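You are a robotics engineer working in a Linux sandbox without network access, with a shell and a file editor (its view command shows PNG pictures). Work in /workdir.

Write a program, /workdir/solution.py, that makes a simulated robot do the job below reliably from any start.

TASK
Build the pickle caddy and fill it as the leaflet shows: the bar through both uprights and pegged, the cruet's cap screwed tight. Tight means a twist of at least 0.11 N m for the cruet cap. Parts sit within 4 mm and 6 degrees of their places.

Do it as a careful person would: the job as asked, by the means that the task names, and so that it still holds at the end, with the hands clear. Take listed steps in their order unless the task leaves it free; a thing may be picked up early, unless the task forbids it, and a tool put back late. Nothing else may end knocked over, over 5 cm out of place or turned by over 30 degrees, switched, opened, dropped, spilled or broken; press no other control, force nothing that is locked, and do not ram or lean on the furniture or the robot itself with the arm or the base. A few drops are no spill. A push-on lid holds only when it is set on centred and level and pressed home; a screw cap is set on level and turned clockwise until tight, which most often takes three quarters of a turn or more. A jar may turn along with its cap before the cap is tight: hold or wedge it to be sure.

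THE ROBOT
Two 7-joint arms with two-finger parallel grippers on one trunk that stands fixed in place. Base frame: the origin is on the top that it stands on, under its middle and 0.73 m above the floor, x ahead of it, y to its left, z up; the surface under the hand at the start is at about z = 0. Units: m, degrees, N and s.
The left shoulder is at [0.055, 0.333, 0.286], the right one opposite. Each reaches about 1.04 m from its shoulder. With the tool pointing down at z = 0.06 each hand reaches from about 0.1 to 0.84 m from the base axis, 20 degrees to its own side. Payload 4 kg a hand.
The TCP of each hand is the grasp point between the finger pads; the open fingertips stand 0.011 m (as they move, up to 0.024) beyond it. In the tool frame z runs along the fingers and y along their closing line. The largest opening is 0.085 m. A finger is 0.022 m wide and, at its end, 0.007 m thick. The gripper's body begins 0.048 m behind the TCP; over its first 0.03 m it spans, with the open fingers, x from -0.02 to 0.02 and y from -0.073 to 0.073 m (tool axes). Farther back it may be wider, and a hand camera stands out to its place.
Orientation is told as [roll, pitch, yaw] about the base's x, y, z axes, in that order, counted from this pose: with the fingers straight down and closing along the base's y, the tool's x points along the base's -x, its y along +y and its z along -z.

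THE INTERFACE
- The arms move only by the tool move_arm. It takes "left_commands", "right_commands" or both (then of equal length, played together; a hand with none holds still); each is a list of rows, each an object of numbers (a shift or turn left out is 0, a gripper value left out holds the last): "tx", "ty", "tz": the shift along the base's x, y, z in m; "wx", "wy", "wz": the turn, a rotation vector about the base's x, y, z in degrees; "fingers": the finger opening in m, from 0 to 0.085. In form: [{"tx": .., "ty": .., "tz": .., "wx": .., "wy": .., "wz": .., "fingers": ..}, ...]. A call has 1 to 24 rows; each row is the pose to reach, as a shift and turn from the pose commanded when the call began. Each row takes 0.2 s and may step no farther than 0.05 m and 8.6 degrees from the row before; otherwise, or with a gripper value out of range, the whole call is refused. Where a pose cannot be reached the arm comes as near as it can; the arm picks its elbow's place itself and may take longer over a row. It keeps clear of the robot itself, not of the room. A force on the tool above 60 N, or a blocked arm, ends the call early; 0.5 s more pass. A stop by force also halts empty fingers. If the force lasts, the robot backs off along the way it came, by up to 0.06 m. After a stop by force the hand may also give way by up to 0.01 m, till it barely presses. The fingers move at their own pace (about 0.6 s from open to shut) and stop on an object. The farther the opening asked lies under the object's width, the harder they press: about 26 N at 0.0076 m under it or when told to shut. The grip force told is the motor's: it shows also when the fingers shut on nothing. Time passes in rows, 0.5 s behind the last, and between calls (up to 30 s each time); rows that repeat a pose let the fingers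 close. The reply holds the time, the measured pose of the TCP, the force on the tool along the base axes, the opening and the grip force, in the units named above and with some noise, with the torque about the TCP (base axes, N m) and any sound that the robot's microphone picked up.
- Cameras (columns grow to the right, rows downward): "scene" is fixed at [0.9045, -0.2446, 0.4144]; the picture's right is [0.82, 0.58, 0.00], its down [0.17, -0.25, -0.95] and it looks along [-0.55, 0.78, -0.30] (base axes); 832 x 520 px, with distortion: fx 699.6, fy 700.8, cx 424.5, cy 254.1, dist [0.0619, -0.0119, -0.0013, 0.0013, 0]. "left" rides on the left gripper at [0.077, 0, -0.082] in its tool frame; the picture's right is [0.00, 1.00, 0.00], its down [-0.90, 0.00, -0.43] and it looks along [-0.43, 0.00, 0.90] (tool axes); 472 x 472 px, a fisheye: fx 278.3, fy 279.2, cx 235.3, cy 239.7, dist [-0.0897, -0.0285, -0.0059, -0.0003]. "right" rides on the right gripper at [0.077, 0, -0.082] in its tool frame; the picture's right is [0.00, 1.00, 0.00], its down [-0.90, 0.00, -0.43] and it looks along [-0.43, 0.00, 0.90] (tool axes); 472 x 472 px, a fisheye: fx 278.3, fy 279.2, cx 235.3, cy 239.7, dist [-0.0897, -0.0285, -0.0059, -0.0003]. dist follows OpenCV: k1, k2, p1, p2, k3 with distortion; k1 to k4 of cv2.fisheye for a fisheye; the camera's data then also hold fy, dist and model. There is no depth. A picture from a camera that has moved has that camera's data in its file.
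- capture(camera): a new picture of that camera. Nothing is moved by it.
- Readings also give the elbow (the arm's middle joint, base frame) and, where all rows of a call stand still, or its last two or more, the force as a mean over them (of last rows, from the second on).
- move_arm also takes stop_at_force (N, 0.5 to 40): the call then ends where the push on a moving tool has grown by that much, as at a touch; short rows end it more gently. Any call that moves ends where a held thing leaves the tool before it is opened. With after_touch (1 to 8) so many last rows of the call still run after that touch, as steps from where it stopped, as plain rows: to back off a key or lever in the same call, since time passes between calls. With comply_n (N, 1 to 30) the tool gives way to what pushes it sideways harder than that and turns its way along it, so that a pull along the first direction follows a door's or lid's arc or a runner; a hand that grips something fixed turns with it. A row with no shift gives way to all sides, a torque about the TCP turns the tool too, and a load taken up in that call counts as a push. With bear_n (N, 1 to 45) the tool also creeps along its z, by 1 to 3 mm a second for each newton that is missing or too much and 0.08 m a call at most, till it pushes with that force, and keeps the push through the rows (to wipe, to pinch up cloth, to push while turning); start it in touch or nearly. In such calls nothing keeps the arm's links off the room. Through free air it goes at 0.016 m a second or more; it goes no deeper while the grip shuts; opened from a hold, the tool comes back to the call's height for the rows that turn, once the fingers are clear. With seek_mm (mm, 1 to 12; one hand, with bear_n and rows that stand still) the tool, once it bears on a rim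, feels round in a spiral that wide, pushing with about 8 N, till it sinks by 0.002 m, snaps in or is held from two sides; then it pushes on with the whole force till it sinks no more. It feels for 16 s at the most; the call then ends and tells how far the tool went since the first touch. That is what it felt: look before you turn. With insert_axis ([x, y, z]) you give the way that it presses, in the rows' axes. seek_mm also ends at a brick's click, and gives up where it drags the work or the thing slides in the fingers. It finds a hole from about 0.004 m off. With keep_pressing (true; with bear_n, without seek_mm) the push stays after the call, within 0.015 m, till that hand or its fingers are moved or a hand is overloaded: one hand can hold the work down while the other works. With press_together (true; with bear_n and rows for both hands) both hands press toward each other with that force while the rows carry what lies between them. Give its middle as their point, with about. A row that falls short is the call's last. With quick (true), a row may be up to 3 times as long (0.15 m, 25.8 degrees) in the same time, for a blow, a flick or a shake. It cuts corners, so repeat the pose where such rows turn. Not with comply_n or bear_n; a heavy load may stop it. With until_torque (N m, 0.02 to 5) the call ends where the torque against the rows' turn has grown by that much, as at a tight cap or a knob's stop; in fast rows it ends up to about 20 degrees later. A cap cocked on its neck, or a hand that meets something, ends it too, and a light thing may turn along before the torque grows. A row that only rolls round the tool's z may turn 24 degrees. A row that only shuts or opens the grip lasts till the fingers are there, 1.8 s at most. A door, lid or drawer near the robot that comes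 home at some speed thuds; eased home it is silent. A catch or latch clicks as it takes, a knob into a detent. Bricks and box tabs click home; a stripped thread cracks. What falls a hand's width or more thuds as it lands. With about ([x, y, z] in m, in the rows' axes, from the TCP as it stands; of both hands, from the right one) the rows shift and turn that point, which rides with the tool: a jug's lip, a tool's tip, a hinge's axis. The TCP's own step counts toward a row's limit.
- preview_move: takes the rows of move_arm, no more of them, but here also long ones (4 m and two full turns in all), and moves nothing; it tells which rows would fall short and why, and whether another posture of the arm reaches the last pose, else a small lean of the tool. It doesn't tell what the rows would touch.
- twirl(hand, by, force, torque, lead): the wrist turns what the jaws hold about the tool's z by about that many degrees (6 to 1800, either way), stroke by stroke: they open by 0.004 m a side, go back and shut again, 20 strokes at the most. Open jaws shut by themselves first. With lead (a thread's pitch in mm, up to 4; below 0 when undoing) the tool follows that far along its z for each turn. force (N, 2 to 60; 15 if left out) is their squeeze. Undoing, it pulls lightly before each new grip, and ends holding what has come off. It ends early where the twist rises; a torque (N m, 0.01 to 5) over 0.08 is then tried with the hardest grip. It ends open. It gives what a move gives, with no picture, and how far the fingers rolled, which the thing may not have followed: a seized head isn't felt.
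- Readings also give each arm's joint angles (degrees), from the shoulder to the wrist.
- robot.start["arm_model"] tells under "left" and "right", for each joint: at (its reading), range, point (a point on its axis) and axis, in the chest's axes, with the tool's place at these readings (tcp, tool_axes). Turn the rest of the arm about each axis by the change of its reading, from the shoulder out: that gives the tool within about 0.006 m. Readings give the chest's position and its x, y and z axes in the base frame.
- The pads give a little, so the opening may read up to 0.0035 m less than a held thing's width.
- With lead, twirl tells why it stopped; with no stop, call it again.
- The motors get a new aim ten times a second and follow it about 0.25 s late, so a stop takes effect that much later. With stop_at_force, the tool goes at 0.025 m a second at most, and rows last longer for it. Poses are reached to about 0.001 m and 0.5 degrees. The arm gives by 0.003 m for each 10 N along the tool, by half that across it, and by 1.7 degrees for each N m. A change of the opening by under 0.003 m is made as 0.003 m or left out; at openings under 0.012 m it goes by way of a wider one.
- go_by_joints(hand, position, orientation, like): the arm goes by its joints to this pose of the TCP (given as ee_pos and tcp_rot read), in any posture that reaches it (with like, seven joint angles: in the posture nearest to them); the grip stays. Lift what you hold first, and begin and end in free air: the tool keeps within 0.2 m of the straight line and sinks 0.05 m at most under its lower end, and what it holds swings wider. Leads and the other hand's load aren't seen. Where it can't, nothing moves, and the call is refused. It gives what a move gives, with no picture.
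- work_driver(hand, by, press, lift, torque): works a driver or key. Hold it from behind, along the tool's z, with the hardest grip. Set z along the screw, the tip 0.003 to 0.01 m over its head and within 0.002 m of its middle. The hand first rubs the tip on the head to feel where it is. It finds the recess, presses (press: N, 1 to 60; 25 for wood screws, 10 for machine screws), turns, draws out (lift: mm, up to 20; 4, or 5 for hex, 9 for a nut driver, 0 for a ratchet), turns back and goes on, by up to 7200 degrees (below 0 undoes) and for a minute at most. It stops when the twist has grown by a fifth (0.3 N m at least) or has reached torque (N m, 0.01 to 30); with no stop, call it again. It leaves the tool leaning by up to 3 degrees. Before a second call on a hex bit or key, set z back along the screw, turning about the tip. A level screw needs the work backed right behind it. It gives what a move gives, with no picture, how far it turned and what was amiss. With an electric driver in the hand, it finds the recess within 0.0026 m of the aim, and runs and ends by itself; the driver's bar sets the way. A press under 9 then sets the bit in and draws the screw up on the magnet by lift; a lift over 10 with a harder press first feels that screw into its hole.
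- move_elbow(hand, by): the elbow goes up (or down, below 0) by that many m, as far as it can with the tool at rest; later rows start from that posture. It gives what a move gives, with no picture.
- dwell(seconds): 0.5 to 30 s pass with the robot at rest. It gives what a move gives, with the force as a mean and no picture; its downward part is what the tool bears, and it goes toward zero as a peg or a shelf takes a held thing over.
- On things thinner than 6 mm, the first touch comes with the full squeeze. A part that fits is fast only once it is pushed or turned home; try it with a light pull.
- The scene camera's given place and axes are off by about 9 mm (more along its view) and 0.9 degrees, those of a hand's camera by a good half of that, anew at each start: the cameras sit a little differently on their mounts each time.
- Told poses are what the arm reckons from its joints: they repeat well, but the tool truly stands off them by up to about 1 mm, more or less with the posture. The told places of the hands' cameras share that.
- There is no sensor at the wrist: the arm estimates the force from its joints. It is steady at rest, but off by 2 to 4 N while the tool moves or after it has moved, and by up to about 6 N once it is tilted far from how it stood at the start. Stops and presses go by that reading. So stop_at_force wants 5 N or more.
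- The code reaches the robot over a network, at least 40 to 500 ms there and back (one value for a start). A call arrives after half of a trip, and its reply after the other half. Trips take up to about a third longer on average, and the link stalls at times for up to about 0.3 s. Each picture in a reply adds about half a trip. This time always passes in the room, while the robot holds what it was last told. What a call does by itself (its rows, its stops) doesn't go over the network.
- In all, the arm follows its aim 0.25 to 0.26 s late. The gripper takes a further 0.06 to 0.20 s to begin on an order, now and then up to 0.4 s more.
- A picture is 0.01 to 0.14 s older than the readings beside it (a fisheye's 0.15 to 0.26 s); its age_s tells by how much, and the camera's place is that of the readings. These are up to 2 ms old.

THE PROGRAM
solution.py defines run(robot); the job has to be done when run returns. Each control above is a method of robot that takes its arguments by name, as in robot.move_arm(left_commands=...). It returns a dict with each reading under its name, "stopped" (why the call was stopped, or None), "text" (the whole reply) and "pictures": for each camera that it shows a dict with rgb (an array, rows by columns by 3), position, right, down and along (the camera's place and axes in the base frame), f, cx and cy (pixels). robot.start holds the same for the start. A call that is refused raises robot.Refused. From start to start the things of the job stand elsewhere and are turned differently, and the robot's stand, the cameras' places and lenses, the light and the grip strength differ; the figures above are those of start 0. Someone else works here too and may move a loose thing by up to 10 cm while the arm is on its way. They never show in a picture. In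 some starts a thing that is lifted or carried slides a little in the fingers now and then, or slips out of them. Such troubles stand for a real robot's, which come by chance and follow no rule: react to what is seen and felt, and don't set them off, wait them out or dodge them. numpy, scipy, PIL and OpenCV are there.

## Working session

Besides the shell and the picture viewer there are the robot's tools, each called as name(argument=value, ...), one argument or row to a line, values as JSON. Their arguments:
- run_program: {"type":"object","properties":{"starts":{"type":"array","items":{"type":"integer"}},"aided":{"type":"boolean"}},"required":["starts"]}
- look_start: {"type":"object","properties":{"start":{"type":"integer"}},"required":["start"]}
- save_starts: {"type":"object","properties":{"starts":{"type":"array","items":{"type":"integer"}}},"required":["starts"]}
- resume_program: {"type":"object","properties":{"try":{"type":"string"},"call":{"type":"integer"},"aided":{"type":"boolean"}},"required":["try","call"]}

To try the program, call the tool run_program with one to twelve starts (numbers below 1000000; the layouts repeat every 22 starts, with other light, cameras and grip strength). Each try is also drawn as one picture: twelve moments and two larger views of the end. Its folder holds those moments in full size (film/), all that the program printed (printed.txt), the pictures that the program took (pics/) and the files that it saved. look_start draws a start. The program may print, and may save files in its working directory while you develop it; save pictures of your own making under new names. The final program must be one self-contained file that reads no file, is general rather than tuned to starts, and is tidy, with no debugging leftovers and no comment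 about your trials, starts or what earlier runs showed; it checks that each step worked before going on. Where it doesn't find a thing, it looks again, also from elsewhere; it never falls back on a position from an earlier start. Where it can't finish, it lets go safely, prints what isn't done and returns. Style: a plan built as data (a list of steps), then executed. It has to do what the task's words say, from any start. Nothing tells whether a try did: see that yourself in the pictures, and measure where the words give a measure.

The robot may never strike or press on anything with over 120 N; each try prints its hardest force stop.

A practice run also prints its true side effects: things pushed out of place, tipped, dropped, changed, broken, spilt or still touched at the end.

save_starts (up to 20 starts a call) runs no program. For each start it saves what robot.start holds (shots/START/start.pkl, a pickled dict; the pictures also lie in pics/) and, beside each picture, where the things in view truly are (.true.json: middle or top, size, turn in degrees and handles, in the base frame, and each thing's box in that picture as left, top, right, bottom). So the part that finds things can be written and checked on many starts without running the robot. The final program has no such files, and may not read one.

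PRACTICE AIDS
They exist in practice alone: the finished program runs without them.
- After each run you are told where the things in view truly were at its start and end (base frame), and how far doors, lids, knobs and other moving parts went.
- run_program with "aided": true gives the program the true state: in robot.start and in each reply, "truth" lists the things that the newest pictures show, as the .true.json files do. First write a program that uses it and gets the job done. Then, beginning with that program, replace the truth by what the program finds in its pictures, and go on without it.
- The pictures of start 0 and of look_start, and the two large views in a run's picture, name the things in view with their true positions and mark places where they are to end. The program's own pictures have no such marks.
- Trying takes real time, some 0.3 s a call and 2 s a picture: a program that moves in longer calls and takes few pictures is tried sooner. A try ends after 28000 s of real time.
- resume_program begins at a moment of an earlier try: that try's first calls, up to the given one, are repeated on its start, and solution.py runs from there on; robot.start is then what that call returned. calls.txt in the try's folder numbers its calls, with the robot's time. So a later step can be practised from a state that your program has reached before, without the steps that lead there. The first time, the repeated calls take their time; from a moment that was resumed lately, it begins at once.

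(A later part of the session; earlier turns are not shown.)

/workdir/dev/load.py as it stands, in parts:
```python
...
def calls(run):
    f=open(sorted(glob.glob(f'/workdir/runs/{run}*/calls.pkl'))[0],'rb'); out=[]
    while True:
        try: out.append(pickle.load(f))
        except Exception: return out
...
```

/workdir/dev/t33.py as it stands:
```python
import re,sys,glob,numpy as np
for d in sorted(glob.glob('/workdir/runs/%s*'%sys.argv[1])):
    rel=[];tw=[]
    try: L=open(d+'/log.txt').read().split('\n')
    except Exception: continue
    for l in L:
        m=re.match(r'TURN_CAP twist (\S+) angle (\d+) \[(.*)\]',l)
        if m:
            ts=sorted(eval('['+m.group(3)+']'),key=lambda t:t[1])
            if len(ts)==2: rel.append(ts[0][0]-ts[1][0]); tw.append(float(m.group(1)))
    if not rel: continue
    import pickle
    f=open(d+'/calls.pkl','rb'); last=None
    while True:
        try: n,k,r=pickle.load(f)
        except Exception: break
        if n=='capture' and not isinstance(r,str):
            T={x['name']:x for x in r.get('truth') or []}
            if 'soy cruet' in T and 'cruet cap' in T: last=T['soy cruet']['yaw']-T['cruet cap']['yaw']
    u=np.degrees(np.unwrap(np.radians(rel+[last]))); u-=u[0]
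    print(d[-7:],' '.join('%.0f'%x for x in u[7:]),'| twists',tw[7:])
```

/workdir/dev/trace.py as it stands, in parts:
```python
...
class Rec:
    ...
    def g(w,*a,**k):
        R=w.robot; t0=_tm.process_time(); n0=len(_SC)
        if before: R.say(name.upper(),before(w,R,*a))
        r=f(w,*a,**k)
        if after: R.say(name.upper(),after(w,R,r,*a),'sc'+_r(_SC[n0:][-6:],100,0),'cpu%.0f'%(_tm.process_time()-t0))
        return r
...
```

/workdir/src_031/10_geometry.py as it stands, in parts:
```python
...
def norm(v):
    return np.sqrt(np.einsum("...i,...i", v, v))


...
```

```bash
cd /workdir && grep -n "TURN_CAP\|IS_SEATED\|TROUBLE\|LOCATE\|SET_RIGHT\|TAKE\|====" runs/027_start27/log.txt | sed -n '/STEP cap/,$p' | cut -c1-200 | head -40; python3 dev/t33.py 033
```

```text
570:==== STEP cap call 438 t795
578:LOCATE 0.77 cap (237.0 428.2 26.0) T0.0 err(1.0 0.2 0.0) trueT0 sc(79 77 29 27 42 42) cpu1
579:SET_RIGHT cap
580:TAKE cap cost8.2 grip[0, 0, 9] tilt20 roll-3>-3
587:TAKE cap (237.0 428.1 26.0) T0.0 err(1.0 0.1 0.0) trueT0 sc(63 75) cpu0
603:LOCATE 0.80 cap (336.1 470.4 26.0) T0.0 err(0.1 0.4 0.0) trueT0 sc(82 80 30 24 47 46) cpu1
604:TAKE cap cost2.8 grip[0, 0, 8] tilt0 roll-34>-28
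611:TAKE cap (336.3 470.3 26.0) T0.0 err(0.3 0.3 0.0) trueT0 sc(85 81) cpu0
617:!!!! TROUBLE the cap slipped out of the fingers
627:LOCATE 0.57 cap (390.6 649.3 99.7) T29.2 err(-1.4 -2.7 -0.3) trueT0 sc(61 54 57 60 59 53) cpu8
628:SET_RIGHT cap
629:TAKE cap cost4.5 grip[0, 0, 8] tilt29 roll70>46
636:TAKE cap (390.9 649.5 99.4) T25.3 err(-1.1 -2.5 -0.6) trueT0 sc(61 61) cpu0
640:!!!! TROUBLE the hand did not get to its goal
658:LOCATE 0.37 cap (397.3 657.2 51.8) T91.7 err(0.3 -7.8 14.8) trueT77 sc(16 0 0 29 49 0) cpu6
665:LOCATE 0.48 cap (395.0 659.9 51.1) T84.1 err(-2.0 -5.1 14.1) trueT77 sc(0 51 31 0 0 56) cpu6
666:SET_RIGHT cap
668:!!!! TROUBLE the cap cannot be reached
start75 628 710 721 720 721 720 720 | twists [0.04, 0.11, 0.15, 0.13, 0.12, 0.16]
start76 624 704 709 714 716 720 720 720 720 720 720 | twists [0.08, 0.08, 0.2, 0.08, -0.02, 0.11, 0.02, 0.19, 0.06, 0.17]
start77 624 702 719 718 720 720 720 720 720 720 720 720 720 | twists [0.06, 0.18, 0.04, 0.09, 0.13, 0.11, 0.08, 0.12, 0.1, 0.07, 0.11, 0.14]
start78 628 714 721 720 720 721 721 720 720 721 | twists [0.09, 0.1, 0.11, 0.12, 0.11, 0.13, 0.18, 0.11, 0.21]
start79 612 698 721 721 720 | twists [0.02, 0.16, 0.15, 0.17]
start80 620 704 719 719 719 720 720 720 719 719 | twists [0.01, 0.12, 0.13, 0.13, 0.09, 0.06, 0.09, 0.11, 0.14]
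start81 622 705 710 715 719 720 720 720 719 | twists [0.02, 0.09, 0.11, 0.12, 0.09, 0.17, 0.13, 0.2]
start82 618 706 720 719 719 720 719 719 720 720 720 | twists [0.07, 0.16, 0.12, 0.08, 0.1, 0.15, 0.12, -0.05, 0.06, 0.16]
start83 624 706 720 721 720 | twists [0.06, 0.18, 0.21, 0.15]
start84 626 709 716 717 719 719 720 720 | twists [0.04, 0.08, 0.07, 0.1, 0.15, 0.16, 0.18]
start85 626 703 714 720 720 720 720 721 720 720 | twists [-0.03, 0.09, 0.13, 0.1, 0.07, 0.09, 0.15, 0.05, 0.18]
start86 616 701 713 713 713 713 714 713 714 646 | twists [0.31, 0.01, 0.2, 0.09, 0.06, 0.19, 0.06, 0.02, 0.23]
```

```bash
cd /workdir && cat src/55_plan.py
```

```text
# ---------------------------------------------------------------- reach and room of the left hand

SHOULDER = np.array([0.055, 0.333, 0.286])
UPPER_ARM, FOREARM, HAND_LENGTH = 0.421, 0.314, 0.309
SHORTEST_SPAN, LONGEST_SPAN = 0.275, 0.718
APPROACH = 50 * MM
MARGINS = 14 * MM, 4 * MM  # the room that is kept on the way, and the least that will do


def polar(tool):
    """The wrist's bearing, radius and height about the shoulder, the tool's roll and its lean."""
    wrist = backed(tool, HAND_LENGTH)[:3, 3] - SHOULDER
    lean = swing(-Z, tool[:3, 2])
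    yaw = heading(-lean.T @ tool[:3, 0])
    return np.r_[heading(wrist), norm(wrist[:2]), wrist[2], wrap(heading(wrist) - yaw - np.pi),
                 turn(-yaw * Z) @ turn_vector(lean)]


def from_polar(values):
    bearing, radius, height, roll = values[:4]
    rotation = turn((bearing - roll - np.pi) * Z) @ tool_axes(0, values[4:])
    return backed(frame(SHOULDER + radius * level(bearing) + height * Z, rotation), -HAND_LENGTH)


def column_gap(tool):
    """How near the hand comes to an arm's column. The robot keeps it off them as if it were wide open."""
    near = [axis for axis in SHOULDER[:2] * [(1, 1), (1, -1)] if norm(tool[:2, 3] - axis) < 0.3]
    return min((norm(hand_points(tool, WIDE_OPEN)[:, :2] - axis).min() for axis in near), default=1) - COLUMN.high[0]


def strain(tool):
    """How awkward a pose is for the arm; infinite where it is out of reach."""
    wrist = backed(tool, HAND_LENGTH)[:3, 3] - SHOULDER
    span = norm(wrist)
    if not SHORTEST_SPAN < span < LONGEST_SPAN or tool[2, 2] > -np.cos(63 * DEG):
        return np.inf
    droop = np.arccos((span ** 2 + FOREARM ** 2 - UPPER_ARM ** 2) / (2 * span * FOREARM))
    bend = angle_between(turn(droop * unit(np.cross(Z, wrist))) @ wrist, tool[:3, 2])
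    roll, gap = polar(tool)[3], column_gap(tool)
    if bend > 108 * DEG or abs(roll) > 172 * DEG or abs(heading(wrist)) > 125 * DEG or gap < 8 * MM:
        return np.inf
    stretch = ramp(span, 0.66, LONGEST_SPAN) + ramp(span, 0.32, SHORTEST_SPAN)
    return (roll / (130 * DEG)) ** 4 + stretch ** 2 + 3 * ramp(gap, 15 * MM, 8 * MM)


@functools.cache
def hand_skin(millimetres):
    """Points all over the hand at that opening."""
    points = []
    for box in hand_boxes(millimetres * MM):
        ends = np.reshape(box, (3, 2))
        step = np.interp(ends[2, 1], (-250, -165, -60, -10), (24, 14, 7, 4))
        grid = np.stack(np.meshgrid(*(np.linspace(a, b, int((b - a) / step) + 2) for a, b in ends)), axis=-1)
        points.append(grid[np.any((grid == ends[:, 0]) | (grid == ends[:, 1]), axis=-1)])
    return np.vstack(points) * MM


def hand_points(tool, opening):
    return carry(tool, hand_skin(round(opening / MM)))


def gaps(points, things, enough=20 * MM):
    """How near the points come to each thing, as far as that is under enough."""
    found = [enough]
    low, high = points.min(axis=0), points.max(axis=0)
    for thing in things:
        if box_distance(thing.centre, low, high) < thing.solid.radius + enough:
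            seen = local(thing.pose, points)
            near = seen[np.all((seen > thing.solid.low - enough) & (seen < thing.solid.high + enough), axis=1)]
            found.append(thing.solid.distance(near).min(initial=enough))
    return np.array(found)


def crowding(points, things):
    """How closely things crowd round the points; infinite where one touches."""
    found = gaps(points, things, 12 * MM)
    return np.inf if found.min() < 0.9 * MM else 3 * np.sum((1 - found / (12 * MM)) ** 2)


def route(start, goal, body, things):
    """Poses from start to goal, round the shoulder and just high enough for the body to pass."""
    a, b = polar(start), polar(goal)
    count = int(max(gap_between(start, goal)[0] / (20 * MM), norm((b - a)[3:]) / (9 * DEG))) + 2
    ways, lifts = np.linspace(a, b, count), []

    def raised(values, lift):
        height = values[2] + lift
        radius = np.clip(values[1], *np.sqrt(np.maximum(np.square([SHORTEST_SPAN, 0.727]) - height ** 2, 0)))
        return from_polar(np.r_[values[0], radius, height, values[3:]])

    for values in ways:
        clear = (lift for margin, lift in itertools.product(MARGINS, np.arange(0, 0.3, 10 * MM))
                 if gaps(carry(raised(values, lift), body), things, margin).min() >= margin)
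        lifts.append(next(clear, None))
    if None in lifts:
        raise Trouble("there is no free way for the hand")
    rising = np.minimum(np.maximum.accumulate(lifts), np.maximum.accumulate(lifts[::-1])[::-1])
    lifts = np.max([rising, np.r_[rising[1:], 0], np.r_[0, rising[:-1]]], axis=0)
    return [start] + [raised(values, lift) for values, lift in zip(ways, lifts)] + [goal]


def leans(*tilts):
    """No lean, and leans to all sides by those angles (degrees)."""
    return [np.zeros(3)] + [tilt * DEG * level(way) for tilt in tilts for way in spread(0, 2 * np.pi, 45 * DEG)]


def viewpoints(thing, others, opening, near):
    """Two tool poses from which the camera sees the thing closely and from different sides."""
    point, offers, chosen = thing.centre, [], []
    for yaw, lean, distance in itertools.product(spread(0, 2 * np.pi, 20 * DEG), leans(18, 36), (70 * MM, 110 * MM)):
        tool = backed(frame(point, tool_axes(yaw, lean)), distance + min(thing.solid.radius, 70 * MM))
        cost = strain(tool) + (norm(lean) / (20 * DEG)) ** 2 + 10 * distance
        if cost < np.inf:
            offers.append((cost + 4 * (not marks_facing(thing, carry(tool, CAMERA_PLACE))), tool))
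    for _ in range(2):
        roll = polar(chosen[-1] if chosen else near)[3]
        for _, tool in sorted(offers, key=lambda offer: offer[0] + 0.4 * abs(polar(offer[1])[3] - roll)):
            eye = carry(tool, CAMERA_PLACE)
            sight = np.linspace(point, eye, 40)[6:]
            apart = all(angle_between(eye - point, carry(other, CAMERA_PLACE) - point) > 27 * DEG for other in chosen)
            in_sight = apart and gaps(sight, others).min() > 8 * MM
            if in_sight and gaps(hand_points(tool, opening), others).min() > 16 * MM:
                chosen.append(tool)
                break
    return chosen


# ---------------------------------------------------------------- ways to hold the parts

ALL_ROUND, FINELY_ROUND = tuple(range(0, 360, 15)), tuple(range(0, 360, 5))
BY_FACES, BY_EDGES = (90, 270), (0, 180)
SLANTS = sorted({side * slant for slant in (0, 10, 15, 20, 32, 45, 57, 72, 90, 105, 120, 135) for side in (1, -1)})


@dataclass(frozen=True)
class Grip:
    """A point of a part between the pads, how far the tips reach past it, and the part's width there (mm)."""
    point: tuple
    depth: float
    width: float
    spins: tuple = ALL_ROUND
    cost: float = 0.0

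    @property
    def opening(self):
        return min(WIDE_OPEN, (self.width + 18) * MM)

    def tool(self, spin, slant):
        """The tool's pose in the part's axes."""
        over = frame(np.multiply(self.point, MM), tool_axes(0, slant * DEG * Y))
        return frame(rotation=turn(spin * DEG * Z)) @ backed(over, fingertip(self.width * MM) - self.depth * MM)

    def bite(self, solid, slant):
        """The area (square mm) over which a pad bears on the part."""
        pad = np.array(list(itertools.product(spread(-11, 11, 1), [self.width / 2 - 1.5], spread(-38, 0, 1))))
        points = carry(self.tool(self.spins[0], slant), pad * MM + fingertip(self.width * MM) * Z)
        return np.sum(solid.distance(points) < 0)


GRIPS = {
    CROCK: [Grip((0, 0, 38), 10, 56)],
    CRUET: [Grip((0, 0, 41), 9, 46)],
    SHAKER: [Grip((0, 0, 66), 12, 34), Grip((0, 0, 62), 6, 34, cost=1)],
    LID: [Grip((0, 0, 20), 6.5, 15.6), Grip((0, 0, 21), 3, 15.6, cost=3), Grip((0, 0, 6), 2, 56, cost=8)],
    CAP: [Grip((0, 0, 8), 5.5, 32), Grip((0, 0, 9), 3, 32, FINELY_ROUND, 2), Grip((0, 0, 9), 0, 32, FINELY_ROUND, 5)],
    UPRIGHT: [Grip((0, 0, 125), 20, 56, BY_EDGES), Grip((0, 0, 123), 19, 10, BY_FACES, 6),
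              Grip((0, 0, 80), 3.5, 56, BY_EDGES, 7), Grip((0, 0, 85), -2.9, 56, BY_EDGES, 7),
              Grip((0, 0, 85), -6, 56, BY_EDGES, 8)],
    PEG: [Grip((0, 0, 44), 5.5, 7, BY_FACES), Grip((0, 0, 45), 5.5, 24, BY_EDGES, 3),
          Grip((0, 0, 38), 2, 24, BY_EDGES, 7), Grip((0, 0, 38), -1.2, 24, BY_EDGES, 10),
          Grip((0, 0, 28), -4.7, 24, BY_EDGES, 8), Grip((0, 0, 46), -4.7, 24, BY_EDGES, 8),
          Grip((0, 0, 25), -8.1, 24, BY_EDGES, 9), Grip((0, 0, 49), -8.1, 24, BY_EDGES, 9)],
    BAR: [Grip((along, 0, 0), 5, 16, (0, 180), abs(along) / 15) for along in (0, 35, -35, 65, -65, 90, -90)],
}


@dataclass
class Hold:
    """How to take a thing to a goal: the grip, and the tool's poses where it takes and where it leaves it."""
    cost: float
    grip: Grip
    take: np.ndarray
    leave: np.ndarray
    goal: np.ndarray


def easy_poses(thing, grip, slant, others, opening):
    """The least awkward few tool poses for that grip on the thing, each with its cost."""
    pose, axis, found = thing.pose, thing.pose[:3, 2], []
    if thing.solid.round:  # spun so that the first of the grips closes level
        pose = frame(pose[:3, 3], swing(Z, axis) @ turn(heading(axis) * Z))
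    tools = [pose @ grip.tool(spin, slant) for spin in grip.spins]
    costs = [strain(tool) + strain(backed(tool, APPROACH)) + 12 * (1 + tool[2, 2]) ** 2 for tool in tools]
    for cost, tool in sorted(zip(costs, tools), key=lambda offer: offer[0]):
        if cost == np.inf or (len(found) > 2 and cost > sorted(c for c, _ in found)[2]):
            break
        swept = np.vstack([hand_points(tool, grip.width * MM), hand_points(shifted(tool, 20 * MM * Z), grip.width * MM)]
                          + [hand_points(backed(tool, share * APPROACH), opening) for share in (0, 0.5, 1)])
        cost += crowding(swept, others)
        if cost < np.inf and thing.distance(hand_points(tool, opening)).min() > 2 * MM:
            found.append((cost, tool))
    return found


def find_hold(thing, goals, others, grips, avoid=(), most_slant=180):
    """The best way to take the thing, in one grip, to the first of the goals that it can be taken to; or None."""
    @functools.cache
    def takes(grip, slant):
        """Tool poses that are like one to avoid cost more."""
        def tried(tool):
            return sum(all(np.less(gap_between(tool, pose), (20 * MM, 25 * DEG))) for pose in avoid)

        found = easy_poses(thing, grip, slant, others, grip.opening) if grip.bite(thing.solid, slant) > 15 else []
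        return [(cost + 4 * tried(tool) ** 2, tool) for cost, tool in found]

    slants = [slant for slant in SLANTS if abs(slant) <= most_slant]
    offers = [(grip.cost + abs(slant) / 9, grip, slant) for grip in grips for slant in slants]
    for goal in goals:
        chosen = None
        for base_cost, grip, slant in sorted(offers, key=lambda offer: offer[0]):
            if chosen and base_cost > chosen.cost:
                break
            leaves = takes(grip, slant) and easy_poses(thing.at(goal), grip, slant, others, (grip.width + 9) * MM)
            for (a, take), (b, leave) in itertools.product(takes(grip, slant), leaves):
                rolling = abs(polar(take)[3] - polar(leave)[3]) * (0.2 + 2 * norm(leave[:2, 2]))
                if chosen is None or base_cost + a + b + rolling < chosen.cost:
                    chosen = Hold(base_cost + a + b + rolling, grip, take, leave, goal)
        if chosen:
            return chosen
    return None


def roomy_shifts(thing, others):
    """Level shifts that bring the thing to more room and within easy reach, touching nothing; the best first."""
    lifted, offers = thing.skin + 2 * MM * Z, []
    standing = [other for other in others if carry(other.pose, other.solid.high)[2] > lifted[:, 2].min() + 3 * MM
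                or other.solid not in (BOARD, TABLE)]
    edge = next(other.pose[0, 3] for other in others if other.solid is TABLE)
    least = min(gaps(lifted, others).min(), MM) - 0.3 * MM
    for way, length in itertools.product(map(level, spread(0, 2 * np.pi, 15 * DEG)), (30 * MM, 55 * MM, 80 * MM)):
        end, swept = thing.centre + length * way, np.vstack([lifted + gone * way for gone in spread(0, length, 6 * MM)])
        if end[0] < max(edge - 30 * MM, thing.centre[0]) and gaps(swept, others).min() > least:
            cramp = np.sum((1 - gaps(lifted + length * way, standing, 70 * MM) / (70 * MM)) ** 2)
            stretch = max(abs(norm((end - SHOULDER)[:2]) - 0.48) - 0.15, 0)
            offers.append((cramp + 10 * stretch + length, length * way))
    return [shift for _, shift in sorted(offers, key=lambda offer: offer[0])]


def find_drag(thing, others):
    """A pose of the shut hand with its tips on top of the thing, and a shift that drags it into the open; or None."""
    def free(tools):
        return all(crowding(hand_points(tool, SHUT), others) + strain(tool) < np.inf for tool in tools)

    def bearing(lean, spot, yaw):
        axes = tool_axes(yaw, lean)
        return backed(frame(spot + np.abs(axes[2, :2]) @ (11, 7) * MM * Z, axes), fingertip(SHUT))

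    top = thing.skin[thing.skin[:, 2] > thing.skin[:, 2].max() - 2 * MM]
    spots = [top.mean(axis=0)] + [0.3 * top.mean(axis=0) + 0.7 * top[np.argmax(top @ way)] for way in (X, Y, -X, -Y)]
    tools = itertools.starmap(bearing, itertools.product(leans(12, 22, 32), spots, spread(0, 2 * np.pi, 20 * DEG)))
    tools = list(itertools.islice((tool for tool in tools if free([tool, backed(tool, APPROACH)])), 30))
    tools.sort(key=lambda tool: crowding(hand_points(tool, SHUT), others) + strain(tool)
               + 200 * norm(carry(tool, fingertip(SHUT) * Z) - spots[0]))
    for shift, tool in itertools.product(roomy_shifts(thing, others), tools):
        way = line(tool, shifted(tool, shift), 12 * MM)
        if free([backed(way[-1], APPROACH)] + way):
            return tool, shift
    return None
```

```bash
cd /workdir && cat > dev/t41.py <<'EOF'
"""t41.py RUN: the calls between which a seated part's true height/tilt changed"""
import pickle,sys,glob
for d in sorted(glob.glob('/workdir/runs/%s*'%sys.argv[1])):
    f=open(d+'/calls.pkl','rb'); n=-1; last={}
    while True:
        try: name,k,r=pickle.load(f)
        except Exception: break
        n+=1
        if name=='capture' and not isinstance(r,str):
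            ups=sorted([x for x in r.get('truth') or [] if x['name']=='caddy upright'],key=lambda x:x['centre'][1])
            for x in ups+[x for x in r.get('truth') or [] if x['name']=='carrying bar']:
                key=(x['name'],round(x['centre'][1]/0.06) if x['name']!='carrying bar' else 0)
                z=x['centre'][2]
                if key in last and abs(last[key][0]-z)>0.004 and n>500: print(d[-7:],key,'z',last[key][0],'->',z,'calls',last[key][1],n)
                last[key]=(z,n)
EOF
python3 dev/t41.py 033_start77; python3 dev/t41.py 033_start80; python3 dev/t41.py 033_start84
```

```text
start77 ('carrying bar', 0) z 0.02 -> 0.143 calls 521 528
start77 ('caddy upright', 11) z 0.091 -> 0.108 calls 418 734
start77 ('carrying bar', 0) z 0.142 -> 0.149 calls 727 734
start77 ('caddy upright', 9) z 0.091 -> 0.105 calls 790 795
start77 ('carrying bar', 0) z 0.149 -> 0.157 calls 790 795
start77 ('carrying bar', 0) z 0.157 -> 0.15 calls 795 800
start80 ('carrying bar', 0) z 0.02 -> 0.043 calls 517 524
start80 ('carrying bar', 0) z 0.043 -> 0.02 calls 524 531
start80 ('carrying bar', 0) z 0.02 -> 0.143 calls 537 545
start80 ('caddy upright', 11) z 0.091 -> 0.108 calls 669 678
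start80 ('carrying bar', 0) z 0.142 -> 0.152 calls 669 678
start80 ('caddy upright', 12) z 0.091 -> 0.105 calls 725 730
start80 ('carrying bar', 0) z 0.152 -> 0.157 calls 725 730
start80 ('caddy upright', 12) z 0.108 -> 0.12 calls 735 740
start80 ('carrying bar', 0) z 0.159 -> 0.164 calls 735 740
start80 ('caddy upright', 12) z 0.123 -> 0.127 calls 750 755
start80 ('caddy upright', 12) z 0.128 -> 0.109 calls 760 767
start80 ('carrying bar', 0) z 0.167 -> 0.16 calls 760 767
start84 ('caddy upright', 12) z 0.091 -> 0.108 calls 748 755
start84 ('carrying bar', 0) z 0.142 -> 0.149 calls 748 755
```

```bash
cd /workdir && cat > seg.sh <<'EOF'
#!/bin/bash
# seg.sh RUN FROMCALL TOCALL
f=/workdir/runs/$1/log.txt
sed -n "/  #$2 /,/  #$3 /p" $f | grep -v "dwel\|capt" | sed -E 's/ \(-?[0-9]+( -?[0-9]+){6}\)//; s/-0\.0+([ )])/0\1/g; s/([ (])0\.0+([ )])/\10\2/g' | cut -c1-${W:-200}
EOF
chmod +x seg.sh; ./seg.sh 033_start77 700 734; echo; ./seg.sh 033_start80 655 678; echo;  ./seg.sh 033_start84 735 755
```

```text
  #700 move 11  t1235 (414.3 892.5 137.2) (0.1 0.2 -150.1) F(1.4 0.7 0.6) T(0 0.01 0.32) op16.0 
LOCATE 0.71 peg 2 (413.9 891.3 38.0) T0.6 err(-0.1 -0.7 0) trueT0 yawerr1.1 sc(71 71 26 17) cpu0
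TAKE peg 2 cost2.1 grip[0, 0, 44] tilt1 roll55>52
  #703 move 4  t1239 (414.4 890.4 124.5) (-0.7 -0.3 -178.3) F(1.5 1.1 1.2) T(0.10 0.09 0.12) op24.8 
  #706 move 1  t1242 (413.6 891.0 115.5) (-0.1 0.3 -178.2) F(0.4 2.0 1.3) T(0.07 -0.13 0.04) op24.8 
  #707 move 9 stop_a=8 t1244 (413.2 891.3 74.0) (-0.1 0.2 -178.7) F(1.6 1.1 2.1) T(0 0.19 0.05) op24.8 
  #708 move 1  t1246 (413.5 891.4 74.5) (-0.1 0.3 -178.7) F(1.4 1.3 2.5) T(0 0.16 0.07) op6.7 
TAKE peg 2 (413.9 891.3 38.0) T0.1 err(-0.1 -0.7 0) trueT0 yawerr0.5 sc(87 76) cpu0
  #709 move 5  t1248 (413.4 891.2 99.0) (-0.1 0.3 -178.7) F(0.6 1.7 1.3) T(-0.12 0 0.10) op6.7 
  #710 move 7  t1250 (362.1 754.8 228.1) (-0.3 -0.1 -179.2) F(1.3 1.9 0.3) T(-0.13 0.11 0.17) op12.8 ['heard: thud']
DROP peg 2 row 5 of 11 (362.1 754.8 228.1)
  #711 move 1  t1252 (362.2 755.0 227.9) (-0.2 -0.1 -179.2) F(1.0 1.6 0.1) T(-0.09 0.07 0.16) op0.0 
!!!! TROUBLE the peg 2 slipped out of the fingers
RECOVER 
  #712 move 3  t1253 (362.5 755.7 258.4) (-0.3 -0.1 -179.2) F(2.1 0.1 1.0) T(0.09 0.15 0.04) op0.0 
FIND_STRAYS set()
  #713 move 3  t1255 (337.8 702.1 252.2) (0.3 0.3 -169.8) F(2.4 0.9 0.6) T(0.01 0.24 0.01) op0.0 
  #716 move 11  t1260 (337.7 702.3 253.0) (0 -0.2 -90.0) F(0.5 1.3 2.7) T(-0.16 -0.13 0.03) op0.0 
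SEE_BASE base (339.6 601.7 24.0) T0.0 err(-0.4 -0.3 0) trueT0 yawerr-0.2 sc(82) cpu0
SEE_BAR bar (339.2 602.3 142.0) T0.0 err(0.2 -0.7 0) trueT0 yawerr-0.2 seat(0.6 0.4 130.0) sc(76) cpu0
  #719 move 5  t1264 (362.1 754.8 136.2) (0 -0.3 -109.9) F(0.8 1.2 -1.1) T(0.02 -0.18 0.23) op0.0 
  #722 move 8  t1269 (391.0 742.8 130.7) (-14.4 -10.8 -148.8) F(1.2 0.2 0.8) T(0.20 0.07 0.23) op0.0 
LOCATE 0.73 peg 2 (356.8 725.2 28.6) T59.9 err(-0.2 -0.8 0.6) trueT58 yawerr-1.9 sc(52 43 29 64 48 48) cpu4
SET_RIGHT peg 2
TAKE peg 2 cost25.0 grip[0, 0, 38] tilt31 roll-17>75
  #725 move 12  t1283 (355.1 753.7 98.9) (5.9 -30.4 -102.9) F(-0.2 0.9 0.7) T(0.13 -0.26 0.42) op42.4 
  #728 move 1  t1286 (354.3 748.8 91.9) (6.4 -29.9 -102.6) F(0.4 0.8 1.6) T(0.32 -0.12 0.30) op42.4 
  #729 move 9 stop_a=8 t1289 (356.1 727.3 56.3) (5.8 -29.8 -101.9) F(0.4 0.9 0.5) T(0.04 -0.20 0.10) op42.4 
  #730 move 1  t1291 (355.8 727.6 56.5) (5.8 -29.8 -101.9) F(1.3 0.8 0.8) T(-0.02 -0.11 -0.03) op24.0 
TAKE peg 2 (357.1 725.3 28.8) T60.1 err(0.1 -0.7 0.8) trueT58 yawerr-1.1 sc(79 72) cpu0
  #731 move 4  t1292 (355.6 727.2 80.3) (5.8 -29.7 -101.9) F(1.6 1.6 0.5) T(-0.16 -0.05 0.16) op24.0 
  #732 move 22  t1298 (273.2 781.4 66.2) (0.1 -0.2 168.8) F(0.6 0.8 1.0) T(0.17 -0.09 0.12) op24.0 

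  #655 move 6  t1022 (340.0 860.1 280.2) (0.2 0.1 -180.0) F(-0.3 0.7 -0.2) T(0.42 0.16 0.12) op85.3 
  #658 move 12  t1026 (279.4 950.1 259.6) (-2.7 -14.5 100.7) F(-2.2 0.4 -0.4) T(0.18 -0.05 0.01) op85.3 
  #661 move 10  t1033 (267.1 656.0 123.6) (-9.9 15.0 168.5) F(-0.4 1.2 0.3) T(-0.03 0.32 0.17) op85.3 
  #664 move 6  t1036 (266.1 680.3 124.2) (14.5 10.6 -148.5) F(-0.1 -0.3 0.3) T(0.37 0.44 -0.10) op85.3 
LOCATE 0.67 peg 1 (294.9 668.1 27.8) T124.7 err(-1.1 -0.9 -1.2) trueT123 yawerr3.0 sc(67 67 22 66 18) cpu1
SET_RIGHT peg 1
TAKE peg 1 cost27.5 grip[0, 0, 38] tilt35 roll88>-139
  #667 move 9  t1046 (243.2 669.9 82.7) (-2.0 34.4 174.9) F(-0.2 0 0.1) T(0.20 0.37 0.20) op42.5 
  #670 move 1  t1048 (246.6 669.4 74.6) (-2.0 35.5 175.4) F(0.2 0.2 -0.6) T(0.10 0.24 -0.04) op42.5 
  #671 move 9 stop_a=8 t1051 (270.7 669.6 40.5) (-2.3 35.9 175.3) F(0.6 0.3 0.6) T(0.11 0.35 -0.02) op42.5 
  #672 move 1  t1052 (270.2 669.8 41.5) (-2.3 35.9 175.3) F(0.2 0.6 0.6) T(0.07 0.39 0.04) op24.1 
TAKE peg 1 (294.9 668.2 27.8) T125.6 err(-1.1 -0.8 -1.2) trueT123 yawerr4.0 sc(83 68) cpu0
  #673 move 4  t1054 (269.9 669.5 64.8) (-2.3 35.9 175.3) F(0.6 -0.2 -0.9) T(0.20 0.38 0.12) op24.1 
  #674 move 24  t1060 (223.9 653.6 130.6) (-0.5 12.5 -65.3) F(-1.2 0.4 -0.6) T(0.12 0.16 0.07) op16.0 ['heard: thud', 'stopped in row 24 (left hand): the held thing left the tool; the commanded pose i
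!!!! TROUBLE the peg 1 slipped out of the fingers
RECOVER 
  #675 move 2  t1062 (226.8 647.7 159.9) (-0.4 12.5 -65.4) F(-0.4 0.9 -0.9) T(0 0.31 0.03) op16.0 
FIND_STRAYS set()
  #676 move 5  t1064 (318.5 676.9 253.6) (-0.1 -0.1 -69.9) F(-0.6 0.6 -1.8) T(0.17 0.15 0.18) op16.0 

  #737 move 11  t1218 (403.4 748.1 255.1) (0.2 -0.2 -110.1) F(3.6 -0.7 -1.6) T(-0.11 0.60 0.01) op0.0 
SEE_BASE base (407.8 648.8 24.0) T0.0 err(-0.2 -0.2 0) trueT0 yawerr-0.2 sc(87) cpu0
SEE_BAR bar (408.4 648.3 143.1) T0.7 err(0.4 -0.7 1.1) trueT0 yawerr-0.5 seat(-0.5 -0.5 131.0) sc(74) cpu0
  #740 move 3  t1221 (415.6 803.9 176.5) (-0.3 -0.2 -110.2) F(3.1 -0.8 -1.1) T(-0.10 0.59 0) op0.0 
  #743 move 9  t1224 (444.9 792.0 132.6) (-14.4 -10.6 -148.4) F(2.2 -1.6 -0.7) T(0.02 0.32 -0.02) op0.0 
LOCATE 0.71 peg 2 (415.3 775.0 28.3) T62.7 err(0.3 -1.0 0.3) trueT59 yawerr-4.5 sc(47 32 71 28 12 10) cpu1
SET_RIGHT peg 2
TAKE peg 2 cost30.3 grip[0, 0, 38] tilt27 roll147>62
  #746 move 19  t1251 (416.6 799.5 101.4) (0.6 27.2 91.1) F(2.5 0.8 -1.0) T(-0.33 0.33 -0.24) op42.5 
  #749 move 1  t1253 (415.5 795.8 90.5) (1.5 28.6 92.3) F(2.7 0.3 -1.0) T(-0.20 0.43 -0.20) op42.5 
  #750 move 9 stop_a=8 t1255 (415.2 776.5 54.5) (1.5 28.6 92.3) F(2.1 0.9 -0.8) T(-0.28 0.14 -0.26) op42.5 
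  #751 move 1  t1256 (415.2 776.5 54.5) (1.6 28.6 92.3) F(2.1 1.3 -0.6) T(-0.31 0.18 -0.27) op24.0 
TAKE peg 2 (414.8 774.7 27.0) T61.3 err(-0.2 -1.3 -1.0) trueT59 yawerr-5.1 sc(76 69) cpu0
  #752 move 4  t1258 (415.6 776.3 79.3) (1.5 28.6 92.3) F(2.2 0.5 -1.1) T(-0.28 0.33 -0.13) op24.0 
  #753 move 22  t1263 (301.6 823.0 65.6) (0.3 0.3 -178.9) F(2.0 -0.8 -0.3) T(-0.02 0.47 -0.13) op24.0 
```

```bash
cd /workdir && cat > dev/t42.py <<'EOF'
"""t42.py RUN: per tightening stroke, how far the hand sank on the cap (mm), lean, grip force"""
import pickle,sys,glob,numpy as np
for pat in sys.argv[1:]:
  for d in sorted(glob.glob('/workdir/runs/%s*'%pat)):
    f=open(d+'/calls.pkl','rb'); L=[]
    while True:
        try: name,k,r=pickle.load(f)
        except Exception: break
        if name=='move_arm' and not isinstance(r,str): L.append((k,{x:r[x] for x in r if x.startswith('left_')}))
    out=[];g=[]
    for i,(k,r) in enumerate(L):
        if k.get('bear_n') in(15,) and len(k['left_commands'])>4:
            z0=L[i-2][1]['left_ee_pos'][2]; z1=L[i+1][1]['left_ee_pos'][2]
            out.append('%.1f'%((z0-z1)*1000)); g.append(L[i-2][1]['left_grip_force'])
    print(d[-11:],'grip %.0f'%np.mean(g) if g else '',' '.join(out))
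EOF
python3 dev/t42.py 031 033
```

```text
031_start56 grip 30 2.7 2.1 1.1 1.4
031_start62 grip 23 1.8 3.7 3.8 2.6 2.8
031_start65 grip 32 0.8 0.7 0.1 0.6 -0.1 0.3 0.4 0.3 0.7 -0.1
031_start66 grip 28 1.0 2.5 2.5 1.6 1.9 1.7 2.4
031_start67 grip 36 1.0 0.2 0.4 0.1 -0.3 0.6 -0.2 -0.2 0.1 -0.1 0.9 -0.1
031_start68 grip 23 2.0 6.2 6.0 6.3 5.3 5.8 5.7 5.6 6.0 6.1 5.9 5.4
031_start69 grip 29 0.6 1.2 1.3 0.8
031_start70 grip 42 0.9 0.4 1.0 0.0 0.1 0.0 -0.4
031_start71 grip 30 1.1 1.4 1.7 0.4
031_start72 grip 28 -0.2 0.3 -0.9 0.5 -0.3 -0.5 0.5
031_start73 grip 35 1.9 1.4 1.4 1.4 0.7 0.8 0.8 1.1 0.3 -0.9
031_start74 grip 28 1.2 -0.4 0.2 1.0
033_start75 grip 26 1.1 3.5 3.6 3.3 3.5
033_start76 grip 32 0.9 1.2 1.8 2.1 1.6 1.2 0.4 1.1 1.7
033_start77 grip 42 0.2 0.6 -0.1 -0.6 -0.5 -0.7 -0.2 -0.8 -0.1 -0.6 -0.3
033_start78 grip 27 5.5 5.1 2.3 1.7 2.0 2.0 2.1 2.2
033_start79 grip 23 0.7 1.6 1.3
033_start80 grip 40 0.1 -0.3 -0.8 -1.3 -1.2 -1.4 -0.6 -1.0
033_start81 grip 21 1.5 3.7 3.1 2.5 3.5 3.7 3.3
033_start82 grip 34 1.7 2.2 1.3 -0.2 0.1 1.8 1.8 1.8 1.8
033_start83 grip 37 -0.5 -0.6 -0.6
033_start84 grip 27 2.4 3.5 4.0 2.8 3.0 3.0
033_start85 grip 22 1.9 2.1 3.7 3.5 3.3 4.0 3.1 3.0
033_start86 grip 20 6.5 7.0 5.6 6.0 6.2 5.6 5.7 6.2
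```

```bash
cd /workdir && cat > dev/t43.py <<'EOF'
import pickle,sys,glob,numpy as np
for d in sys.argv[1:]:
    f=open('/workdir/runs/%s/calls.pkl'%d,'rb'); n=-1; out=[]
    while True:
        try: name,k,r=pickle.load(f)
        except Exception: break
        n+=1
        if name=='capture' and not isinstance(r,str):
            T={x['name']:x for x in r.get('truth') or []}
            if 'soy cruet' in T and 'cruet cap' in T and np.linalg.norm(np.subtract(T['soy cruet']['centre'],T['cruet cap']['centre'])[:2])<0.01:
                out.append('%d:%.0f/%.0f/%.3f'%(n,T['soy cruet']['yaw'],T['cruet cap']['yaw'],T['cruet cap']['centre'][2])); last=T['cruet cap']
    print(d,' '.join(out[:18])); print(last)
EOF
python3 dev/t43.py 033_start86 031_start68 033_start79; grep -n "cap" runs/033_start79/calls.txt | head -5; cat runs/033_start79/printed.txt | head
```

```text
033_start86 291:-36/69/0.128 299:-36/70/0.100 303:-36/70/0.100 313:-39/-20/0.099 322:-40/-110/0.099 332:-40/160/0.098 341:-45/71/0.097 350:-46/-19/0.096 360:-46/-108/0.096 369:-48/162/0.095 379:-52/73/0.094 389:-72/41/0.094 400:-101/12/0.094 411:-129/-16/0.094 422:-161/-48/0.094 432:170/-78/0.094 442:141/-106/0.094 452:110/-138/0.094
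{'name': 'cruet cap', 'centre': [0.355, 0.614, 0.094], 'size': [0.032, 0.032, 0.028], 'yaw': -138.0, 'tilt': 0, 'foot_top_z': [0.08, 0.108]}
031_start68 308:-173/-96/0.128 316:-173/-96/0.100 320:-173/-96/0.100 329:-174/178/0.099 338:-175/89/0.099 348:-176/-1/0.098 358:-177/-91/0.097 367:-178/180/0.096 376:-178/90/0.096 386:-179/0/0.095 396:174/-90/0.094 406:142/-134/0.094 416:114/-162/0.094 426:86/168/0.094 436:57/139/0.094 446:27/109/0.094 456:-3/78/0.094 465:-30/49/0.094
{'name': 'cruet cap', 'centre': [0.349, 0.621, 0.094], 'size': [0.032, 0.032, 0.028], 'yaw': -99.0, 'tilt': 0, 'foot_top_z': [0.08, 0.108]}
033_start79 249:-127/-113/0.127 257:-128/-113/0.100 261:-128/-113/0.100 271:-129/157/0.099 281:-130/67/0.099 291:-133/-22/0.098 301:-135/-112/0.097 311:-139/159/0.096 321:-141/69/0.096 332:-143/-20/0.095 342:-147/-110/0.094 352:-168/-154/0.094 362:161/175/0.094 372:130/145/0.094 375:130/145/0.094 378:130/145/0.094 381:130/145/0.094 388:130/145/0.094
{'name': 'cruet cap', 'centre': [0.431, 0.638, 0.094], 'size': [0.032, 0.032, 0.028], 'yaw': 145.0, 'tilt': 0, 'foot_top_z': [0.08, 0.108]}
5:5 6.2 s capture
8:8 9.3 s capture
11:11 13.2 s capture
14:14 16.1 s capture
17:17 20.1 s capture
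peg 1: the peg 1 slipped out of the fingers
peg 1: the peg 1 is not to be seen
peg 1: the peg 1 is not to be seen
peg 1: the peg 1 is not to be seen
GAVE UP peg 1
peg 2: the peg 2 slipped out of the fingers
peg 2: the peg 2 could not be set right
peg 2: the peg 2 could not be set right
peg 2: the peg 2 could not be set right
GAVE UP peg 2
```

```bash
cd /workdir && cat dev/mkres.py build.sh dev/sub.py; ./seg.sh 033_start86 366 400
```

```text
"""mkres.py RUN STEPNAME [laststep] [extra.py]: builds solution.py that goes on from that step of that run; prints the call number"""
import sys,pickle,glob,subprocess,numpy as np
def states(run):
    f=open(sorted(glob.glob(f'/workdir/runs/{run}*/states.pkl'))[0],'rb'); out={}
    while True:
        try: k,v=pickle.load(f); out[k]=v
        except EOFError: return out
def plain(x):
    if isinstance(x,np.ndarray): return np.round(x,7).tolist()
    if isinstance(x,dict): return {k:plain(v) for k,v in x.items()}
    if isinstance(x,(tuple,list)): return tuple(plain(v) for v in x)
    if isinstance(x,np.generic): return x.item()
    return x
run,name=sys.argv[1:3]; last=sys.argv[3] if len(sys.argv)>3 else 'peg 2'
S=states(run); k=[k for k in S if isinstance(k,tuple) and k[1]==name][0]
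open('/workdir/dev/_res.py','w').write(f'''
_ST={plain(S[k])!r}
def _main(robot):
    if robot.start['t']<1: return _run(robot)
    w=Worker(robot); _restore(w,_ST)
    if '_exp' in globals(): return _exp(w,robot)
    for step in PLAN:
        if step.part not in w.seats or step.part=={name!r}:
            if not carry_out(w,step): break
        if step.part=={last!r}: break
    if 'peg 2' in w.seats: print('review',[s.part for s in review(w)])
    w.withdraw()
''')
subprocess.run(['/workdir/build.sh','dev/trace.py','dev/_res.py']+sys.argv[4:]); print('call',k[2])
#!/bin/bash
# build.sh [extra files...]: src modules, then extras, into solution.py
cd /workdir; cat src/[0-9]*.py "$@" > solution.py
def sub(p,*pairs):
    p='/workdir/src/'+p if '/' not in p else p
    s=open(p).read()
    for a,b in pairs:
        assert s.count(a)==1,(p,a,s.count(a))
        s=s.replace(a,b)
    open(p,'w').write(s)
  #366 move 1  t560 (355.8 613.7 107.6) (-0.1 0.2 -109.9) F(-1.2 1.3 -0.5) T(-0.19 -0.31 -0.12) op41.1 
TURN_CAP twist 0.010 angle 90 [(-46.0, 0.055, 0), (-108.0, 0.096, 0)] sc(87) cpu0
  #367 move 12  t563 (356.8 613.9 109.2) (0 0.1 -20.0) F(-0.7 -0.6 0.9) T(-0.07 -0.14 -0.05) op41.1 
SEE_BASE base (391.8 649.8 24.0) T0.0 err(0.8 -0.2 0) trueT0 yawerr0.2 sc(86) cpu0
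  #370 move 1  t565 (356.2 612.7 109.1) (0 0.1 -20.0) F(-0.2 -0.6 2.0) T(0.14 0.03 0.02) op41.1 
  #371 move 1  t566 (356.3 613.0 109.2) (-0.1 0.1 -20.0) F(-0.3 -0.2 4.4) T(0.07 0.09 0.06) op31.8 
  #372 move 1  t567 (356.8 613.9 108.6) (0 0.0 -20.0) F(-0.4 0.5 7.0) T(-0.25 0.16 0.16) op31.8 
  #373 move 14 bear_n=9 t571 (356.0 614.3 107.3) (0 0.2 -109.8) F(-4.1 -1.6 10.0) T(0.25 -0.39 0.13) op31.8 
  #374 move 1  t571 (355.9 614.2 107.4) (0 0.3 -109.9) F(-2.6 -0.5 4.2) T(0.32 -0.44 0.09) op31.8 
  #375 move 1  t572 (355.3 613.1 107.9) (0 0.0 -110.0) F(-3.9 -1.5 1.2) T(0.08 -0.46 -0.18) op31.8 
  #376 move 1  t573 (355.3 613.2 107.9) (0 0.0 -110.0) F(-3.9 -1.6 1.2) T(0.07 -0.48 -0.18) op41.1 
TURN_CAP twist 0.310 angle 90 [(-48.0, 0.055, 0), (162.0, 0.095, 0)] sc(86) cpu0
  #377 move 12  t576 (356.5 613.9 108.2) (0.1 -0.3 -20.0) F(-1.0 -1.4 1.2) T(0.24 0.02 0.03) op41.1 
SEE_BASE base (391.8 650.2 24.0) T0.0 err(0.8 0.2 0) trueT0 yawerr0.2 sc(85) cpu0
  #380 move 1  t578 (355.2 613.9 108.6) (0 0.4 -20.1) F(-1.1 0 0.6) T(-0.04 -0.06 0.02) op41.1 
  #381 move 1  t579 (355.2 613.9 108.7) (-0.1 0.4 -20.1) F(-1.0 0.3 0.9) T(-0.08 -0.04 0.02) op31.8 
  #382 move 1  t580 (353.4 614.7 108.1) (0.9 -2.8 -20.3) F(0.4 0 9.9) T(-0.13 -0.30 -0.04) op31.8 
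  #383 move 8 bear_n=15 t582 (353.4 615.5 102.0) (2.7 -1.1 -64.8) F(-0.2 0 10.3) T(-0.26 -0.05 0.06) op31.4 
  #384 move 1  t583 (352.9 615.3 102.2) (2.9 -1.1 -64.8) F(-0.7 0.7 4.0) T(-0.08 -0.52 0.02) op31.4 
  #385 move 1  t584 (352.5 615.3 101.9) (2.8 -1.0 -64.9) F(-0.6 1.2 2.0) T(-0.06 -0.51 0.05) op31.4 
  #386 move 1  t585 (351.2 613.4 101.0) (2.8 -1.0 -64.9) F(-2.6 -1.1 1.0) T(0.09 -0.32 0.08) op41.4 
TURN_CAP twist 0.010 angle 45 [(-52.0, 0.055, 0), (73.0, 0.094, 0)] sc(85) cpu0
  #387 move 6  t587 (355.8 614.5 107.4) (-0.1 0 -20.1) F(0.2 0 0.6) T(-0.08 0.07 0.02) op41.4 
SEE_BASE base (391.5 650.0 24.0) T0.0 err(0.5 0 0.0) trueT0 yawerr0.2 sc(85) cpu0
  #390 move 1  t588 (355.6 614.5 107.4) (-0.1 0 -20.1) F(0.1 0 0.7) T(-0.07 0.07 0.02) op41.4 
  #391 move 1  t590 (355.9 614.4 108.2) (-0.1 0 -20.1) F(0 0.6 0.8) T(-0.08 0.09 -0.08) op31.8 
  #392 move 1  t590 (352.9 614.2 107.8) (1.6 -4.2 -20.3) F(0.4 -2.5 8.6) T(0.18 -0.35 0.05) op31.8 
  #393 move 8 bear_n=15 t592 (351.8 614.3 101.0) (4.0 -1.8 -64.5) F(-2.2 -1.0 13.2) T(-0.21 -0.16 0.22) op31.4 
  #394 move 1  t593 (351.4 614.3 101.2) (4.1 -1.7 -64.7) F(-2.6 0 4.9) T(0 -0.41 -0.03) op31.4 
  #395 move 1  t594 (351.5 614.2 101.2) (4.0 -1.5 -64.8) F(-1.4 0.5 3.8) T(0.04 -0.42 0.01) op31.4 
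  #396 move 1  t595 (351.1 614.1 101.2) (4.0 -1.5 -64.8) F(-1.9 0.3 2.0) T(0.36 -0.30 0.02) op31.4 
  #397 move 1  t596 (349.8 614.2 102.1) (4.0 -1.5 -64.8) F(-2.1 -2.2 2.1) T(0.24 -0.35 0.02) op41.4 
TURN_CAP twist 0.200 angle 45 [(-72.0, 0.055, 0), (41.0, 0.094, 0)] sc(85) cpu0
  #398 move 6  t597 (355.8 613.7 107.1) (0.1 0.1 -20.0) F(0 0.9 0) T(-0.23 0 0.00) op41.4 
```

```bash
cd /workdir && grep -B1 "dwel" runs/033_start86/log.txt | sed -n '1,60p' | grep -o "#[0-9]* [a-z]*\|F([^)]*) T([^)]*)" | paste - - | head -30; ls dev/*.py | tr '\n' ' '
```

```text
#3 move	F(-1.7 -0.4 0.2) T(-0.01 -0.18 0.16)
#4 dwel	F(-1.8 -0.8 0.4) T(0.05 -0.26 0.16)
#6 move	F(0.4 0.0 -0.2) T(0.05 0.02 0.04)
#7 dwel	F(0.4 0.1 -0.2) T(0.04 0.00 0.04)
#9 move	F(-1.2 -0.5 0.8) T(0.00 0.15 0.04)
#10 dwel	F(-1.2 -0.4 0.8) T(0.00 0.15 0.04)
#12 move	F(-0.3 -0.2 1.6) T(0.20 0.15 -0.13)
#13 dwel	F(-0.5 0.0 1.3) T(0.13 0.14 -0.13)
#15 move	F(-1.4 -0.9 1.7) T(0.12 -0.17 0.09)
#16 dwel	F(-1.7 -1.4 1.5) T(0.34 -0.05 -0.01)
#18 move	F(-0.1 -0.4 1.6) T(-0.01 -0.11 0.01)
#19 dwel	F(-0.3 0.0 1.3) T(0.00 0.14 -0.02)
#21 move	F(-1.9 2.5 0.3) T(-0.25 -0.24 -0.15)
#22 dwel	F(-1.8 2.6 1.0) T(-0.41 -0.27 0.09)
#24 move	F(-0.2 -0.4 1.0) T(0.07 0.11 -0.01)
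#25 dwel	F(-1.1 -0.1 0.8) T(-0.11 0.07 -0.06)
#27 move	F(-2.2 -0.3 -0.1) T(0.18 -0.17 -0.10)
#28 dwel	F(-1.8 -0.7 0.1) T(0.14 0.03 0.03)
#30 move	F(-1.8 -1.6 0.3) T(0.15 -0.11 0.06)
#31 dwel	F(-1.8 -1.6 0.3) T(0.15 -0.10 0.05)
#33 move	F(-2.5 -1.4 0.2) T(0.20 -0.38 0.09)
#34 dwel	F(-2.5 -1.3 0.2) T(0.18 -0.37 0.08)
#36 move	F(-0.1 0.1 -0.6) T(-0.06 0.14 0.09)
#37 dwel	F(-0.1 0.1 -0.7) T(-0.05 0.14 0.11)
#39 move	F(-2.2 -0.9 0.8) T(0.20 -0.29 0.06)
#40 dwel	F(-2.3 -0.8 0.7) T(0.19 -0.29 0.06)
#42 move	F(-0.9 -0.4 1.0) T(0.14 -0.05 0.14)
#43 dwel	F(-0.8 0.3 0.1) T(-0.10 -0.10 0.05)
#49 move	F(-1.9 -0.1 -0.9) T(-0.12 -0.23 0.15)
#50 dwel	F(-1.4 0.4 -0.7) T(-0.06 -0.04 0.12)
dev/_res.py dev/a1.py dev/a2.py dev/calls.py dev/dragtest.py dev/drop.py dev/e1.py dev/e2.py dev/e3.py dev/e4.py dev/e5.py dev/e6.py dev/e7.py dev/e8.py dev/ehead.py dev/load.py dev/m1.py dev/m2.py dev/m3.py dev/m4.py dev/mini.py dev/mkloads.py dev/mkres.py dev/pegdrop.py dev/prev.py dev/rec.py dev/show.py dev/sl.py dev/slides.py dev/stats.py dev/sub.py dev/t1.py dev/t10.py dev/t11.py dev/t12.py dev/t13.py dev/t14.py dev/t15.py dev/t16.py dev/t17.py dev/t18.py dev/t19.py dev/t2.py dev/t20.py dev/t21.py dev/t22.py dev/t23.py dev/t3.py dev/t30.py dev/t31.py dev/t32.py dev/t33.py dev/t34.py dev/t35.py dev/t36.py dev/t37.py dev/t38.py dev/t39.py dev/t4.py dev/t40.py dev/t41.py dev/t42.py dev/t43.py dev/t5.py dev/t5h.py dev/t7.py dev/t8.py dev/t9.py dev/tl.py dev/trace.py dev/v.py dev/v1.py dev/x1.py 
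```

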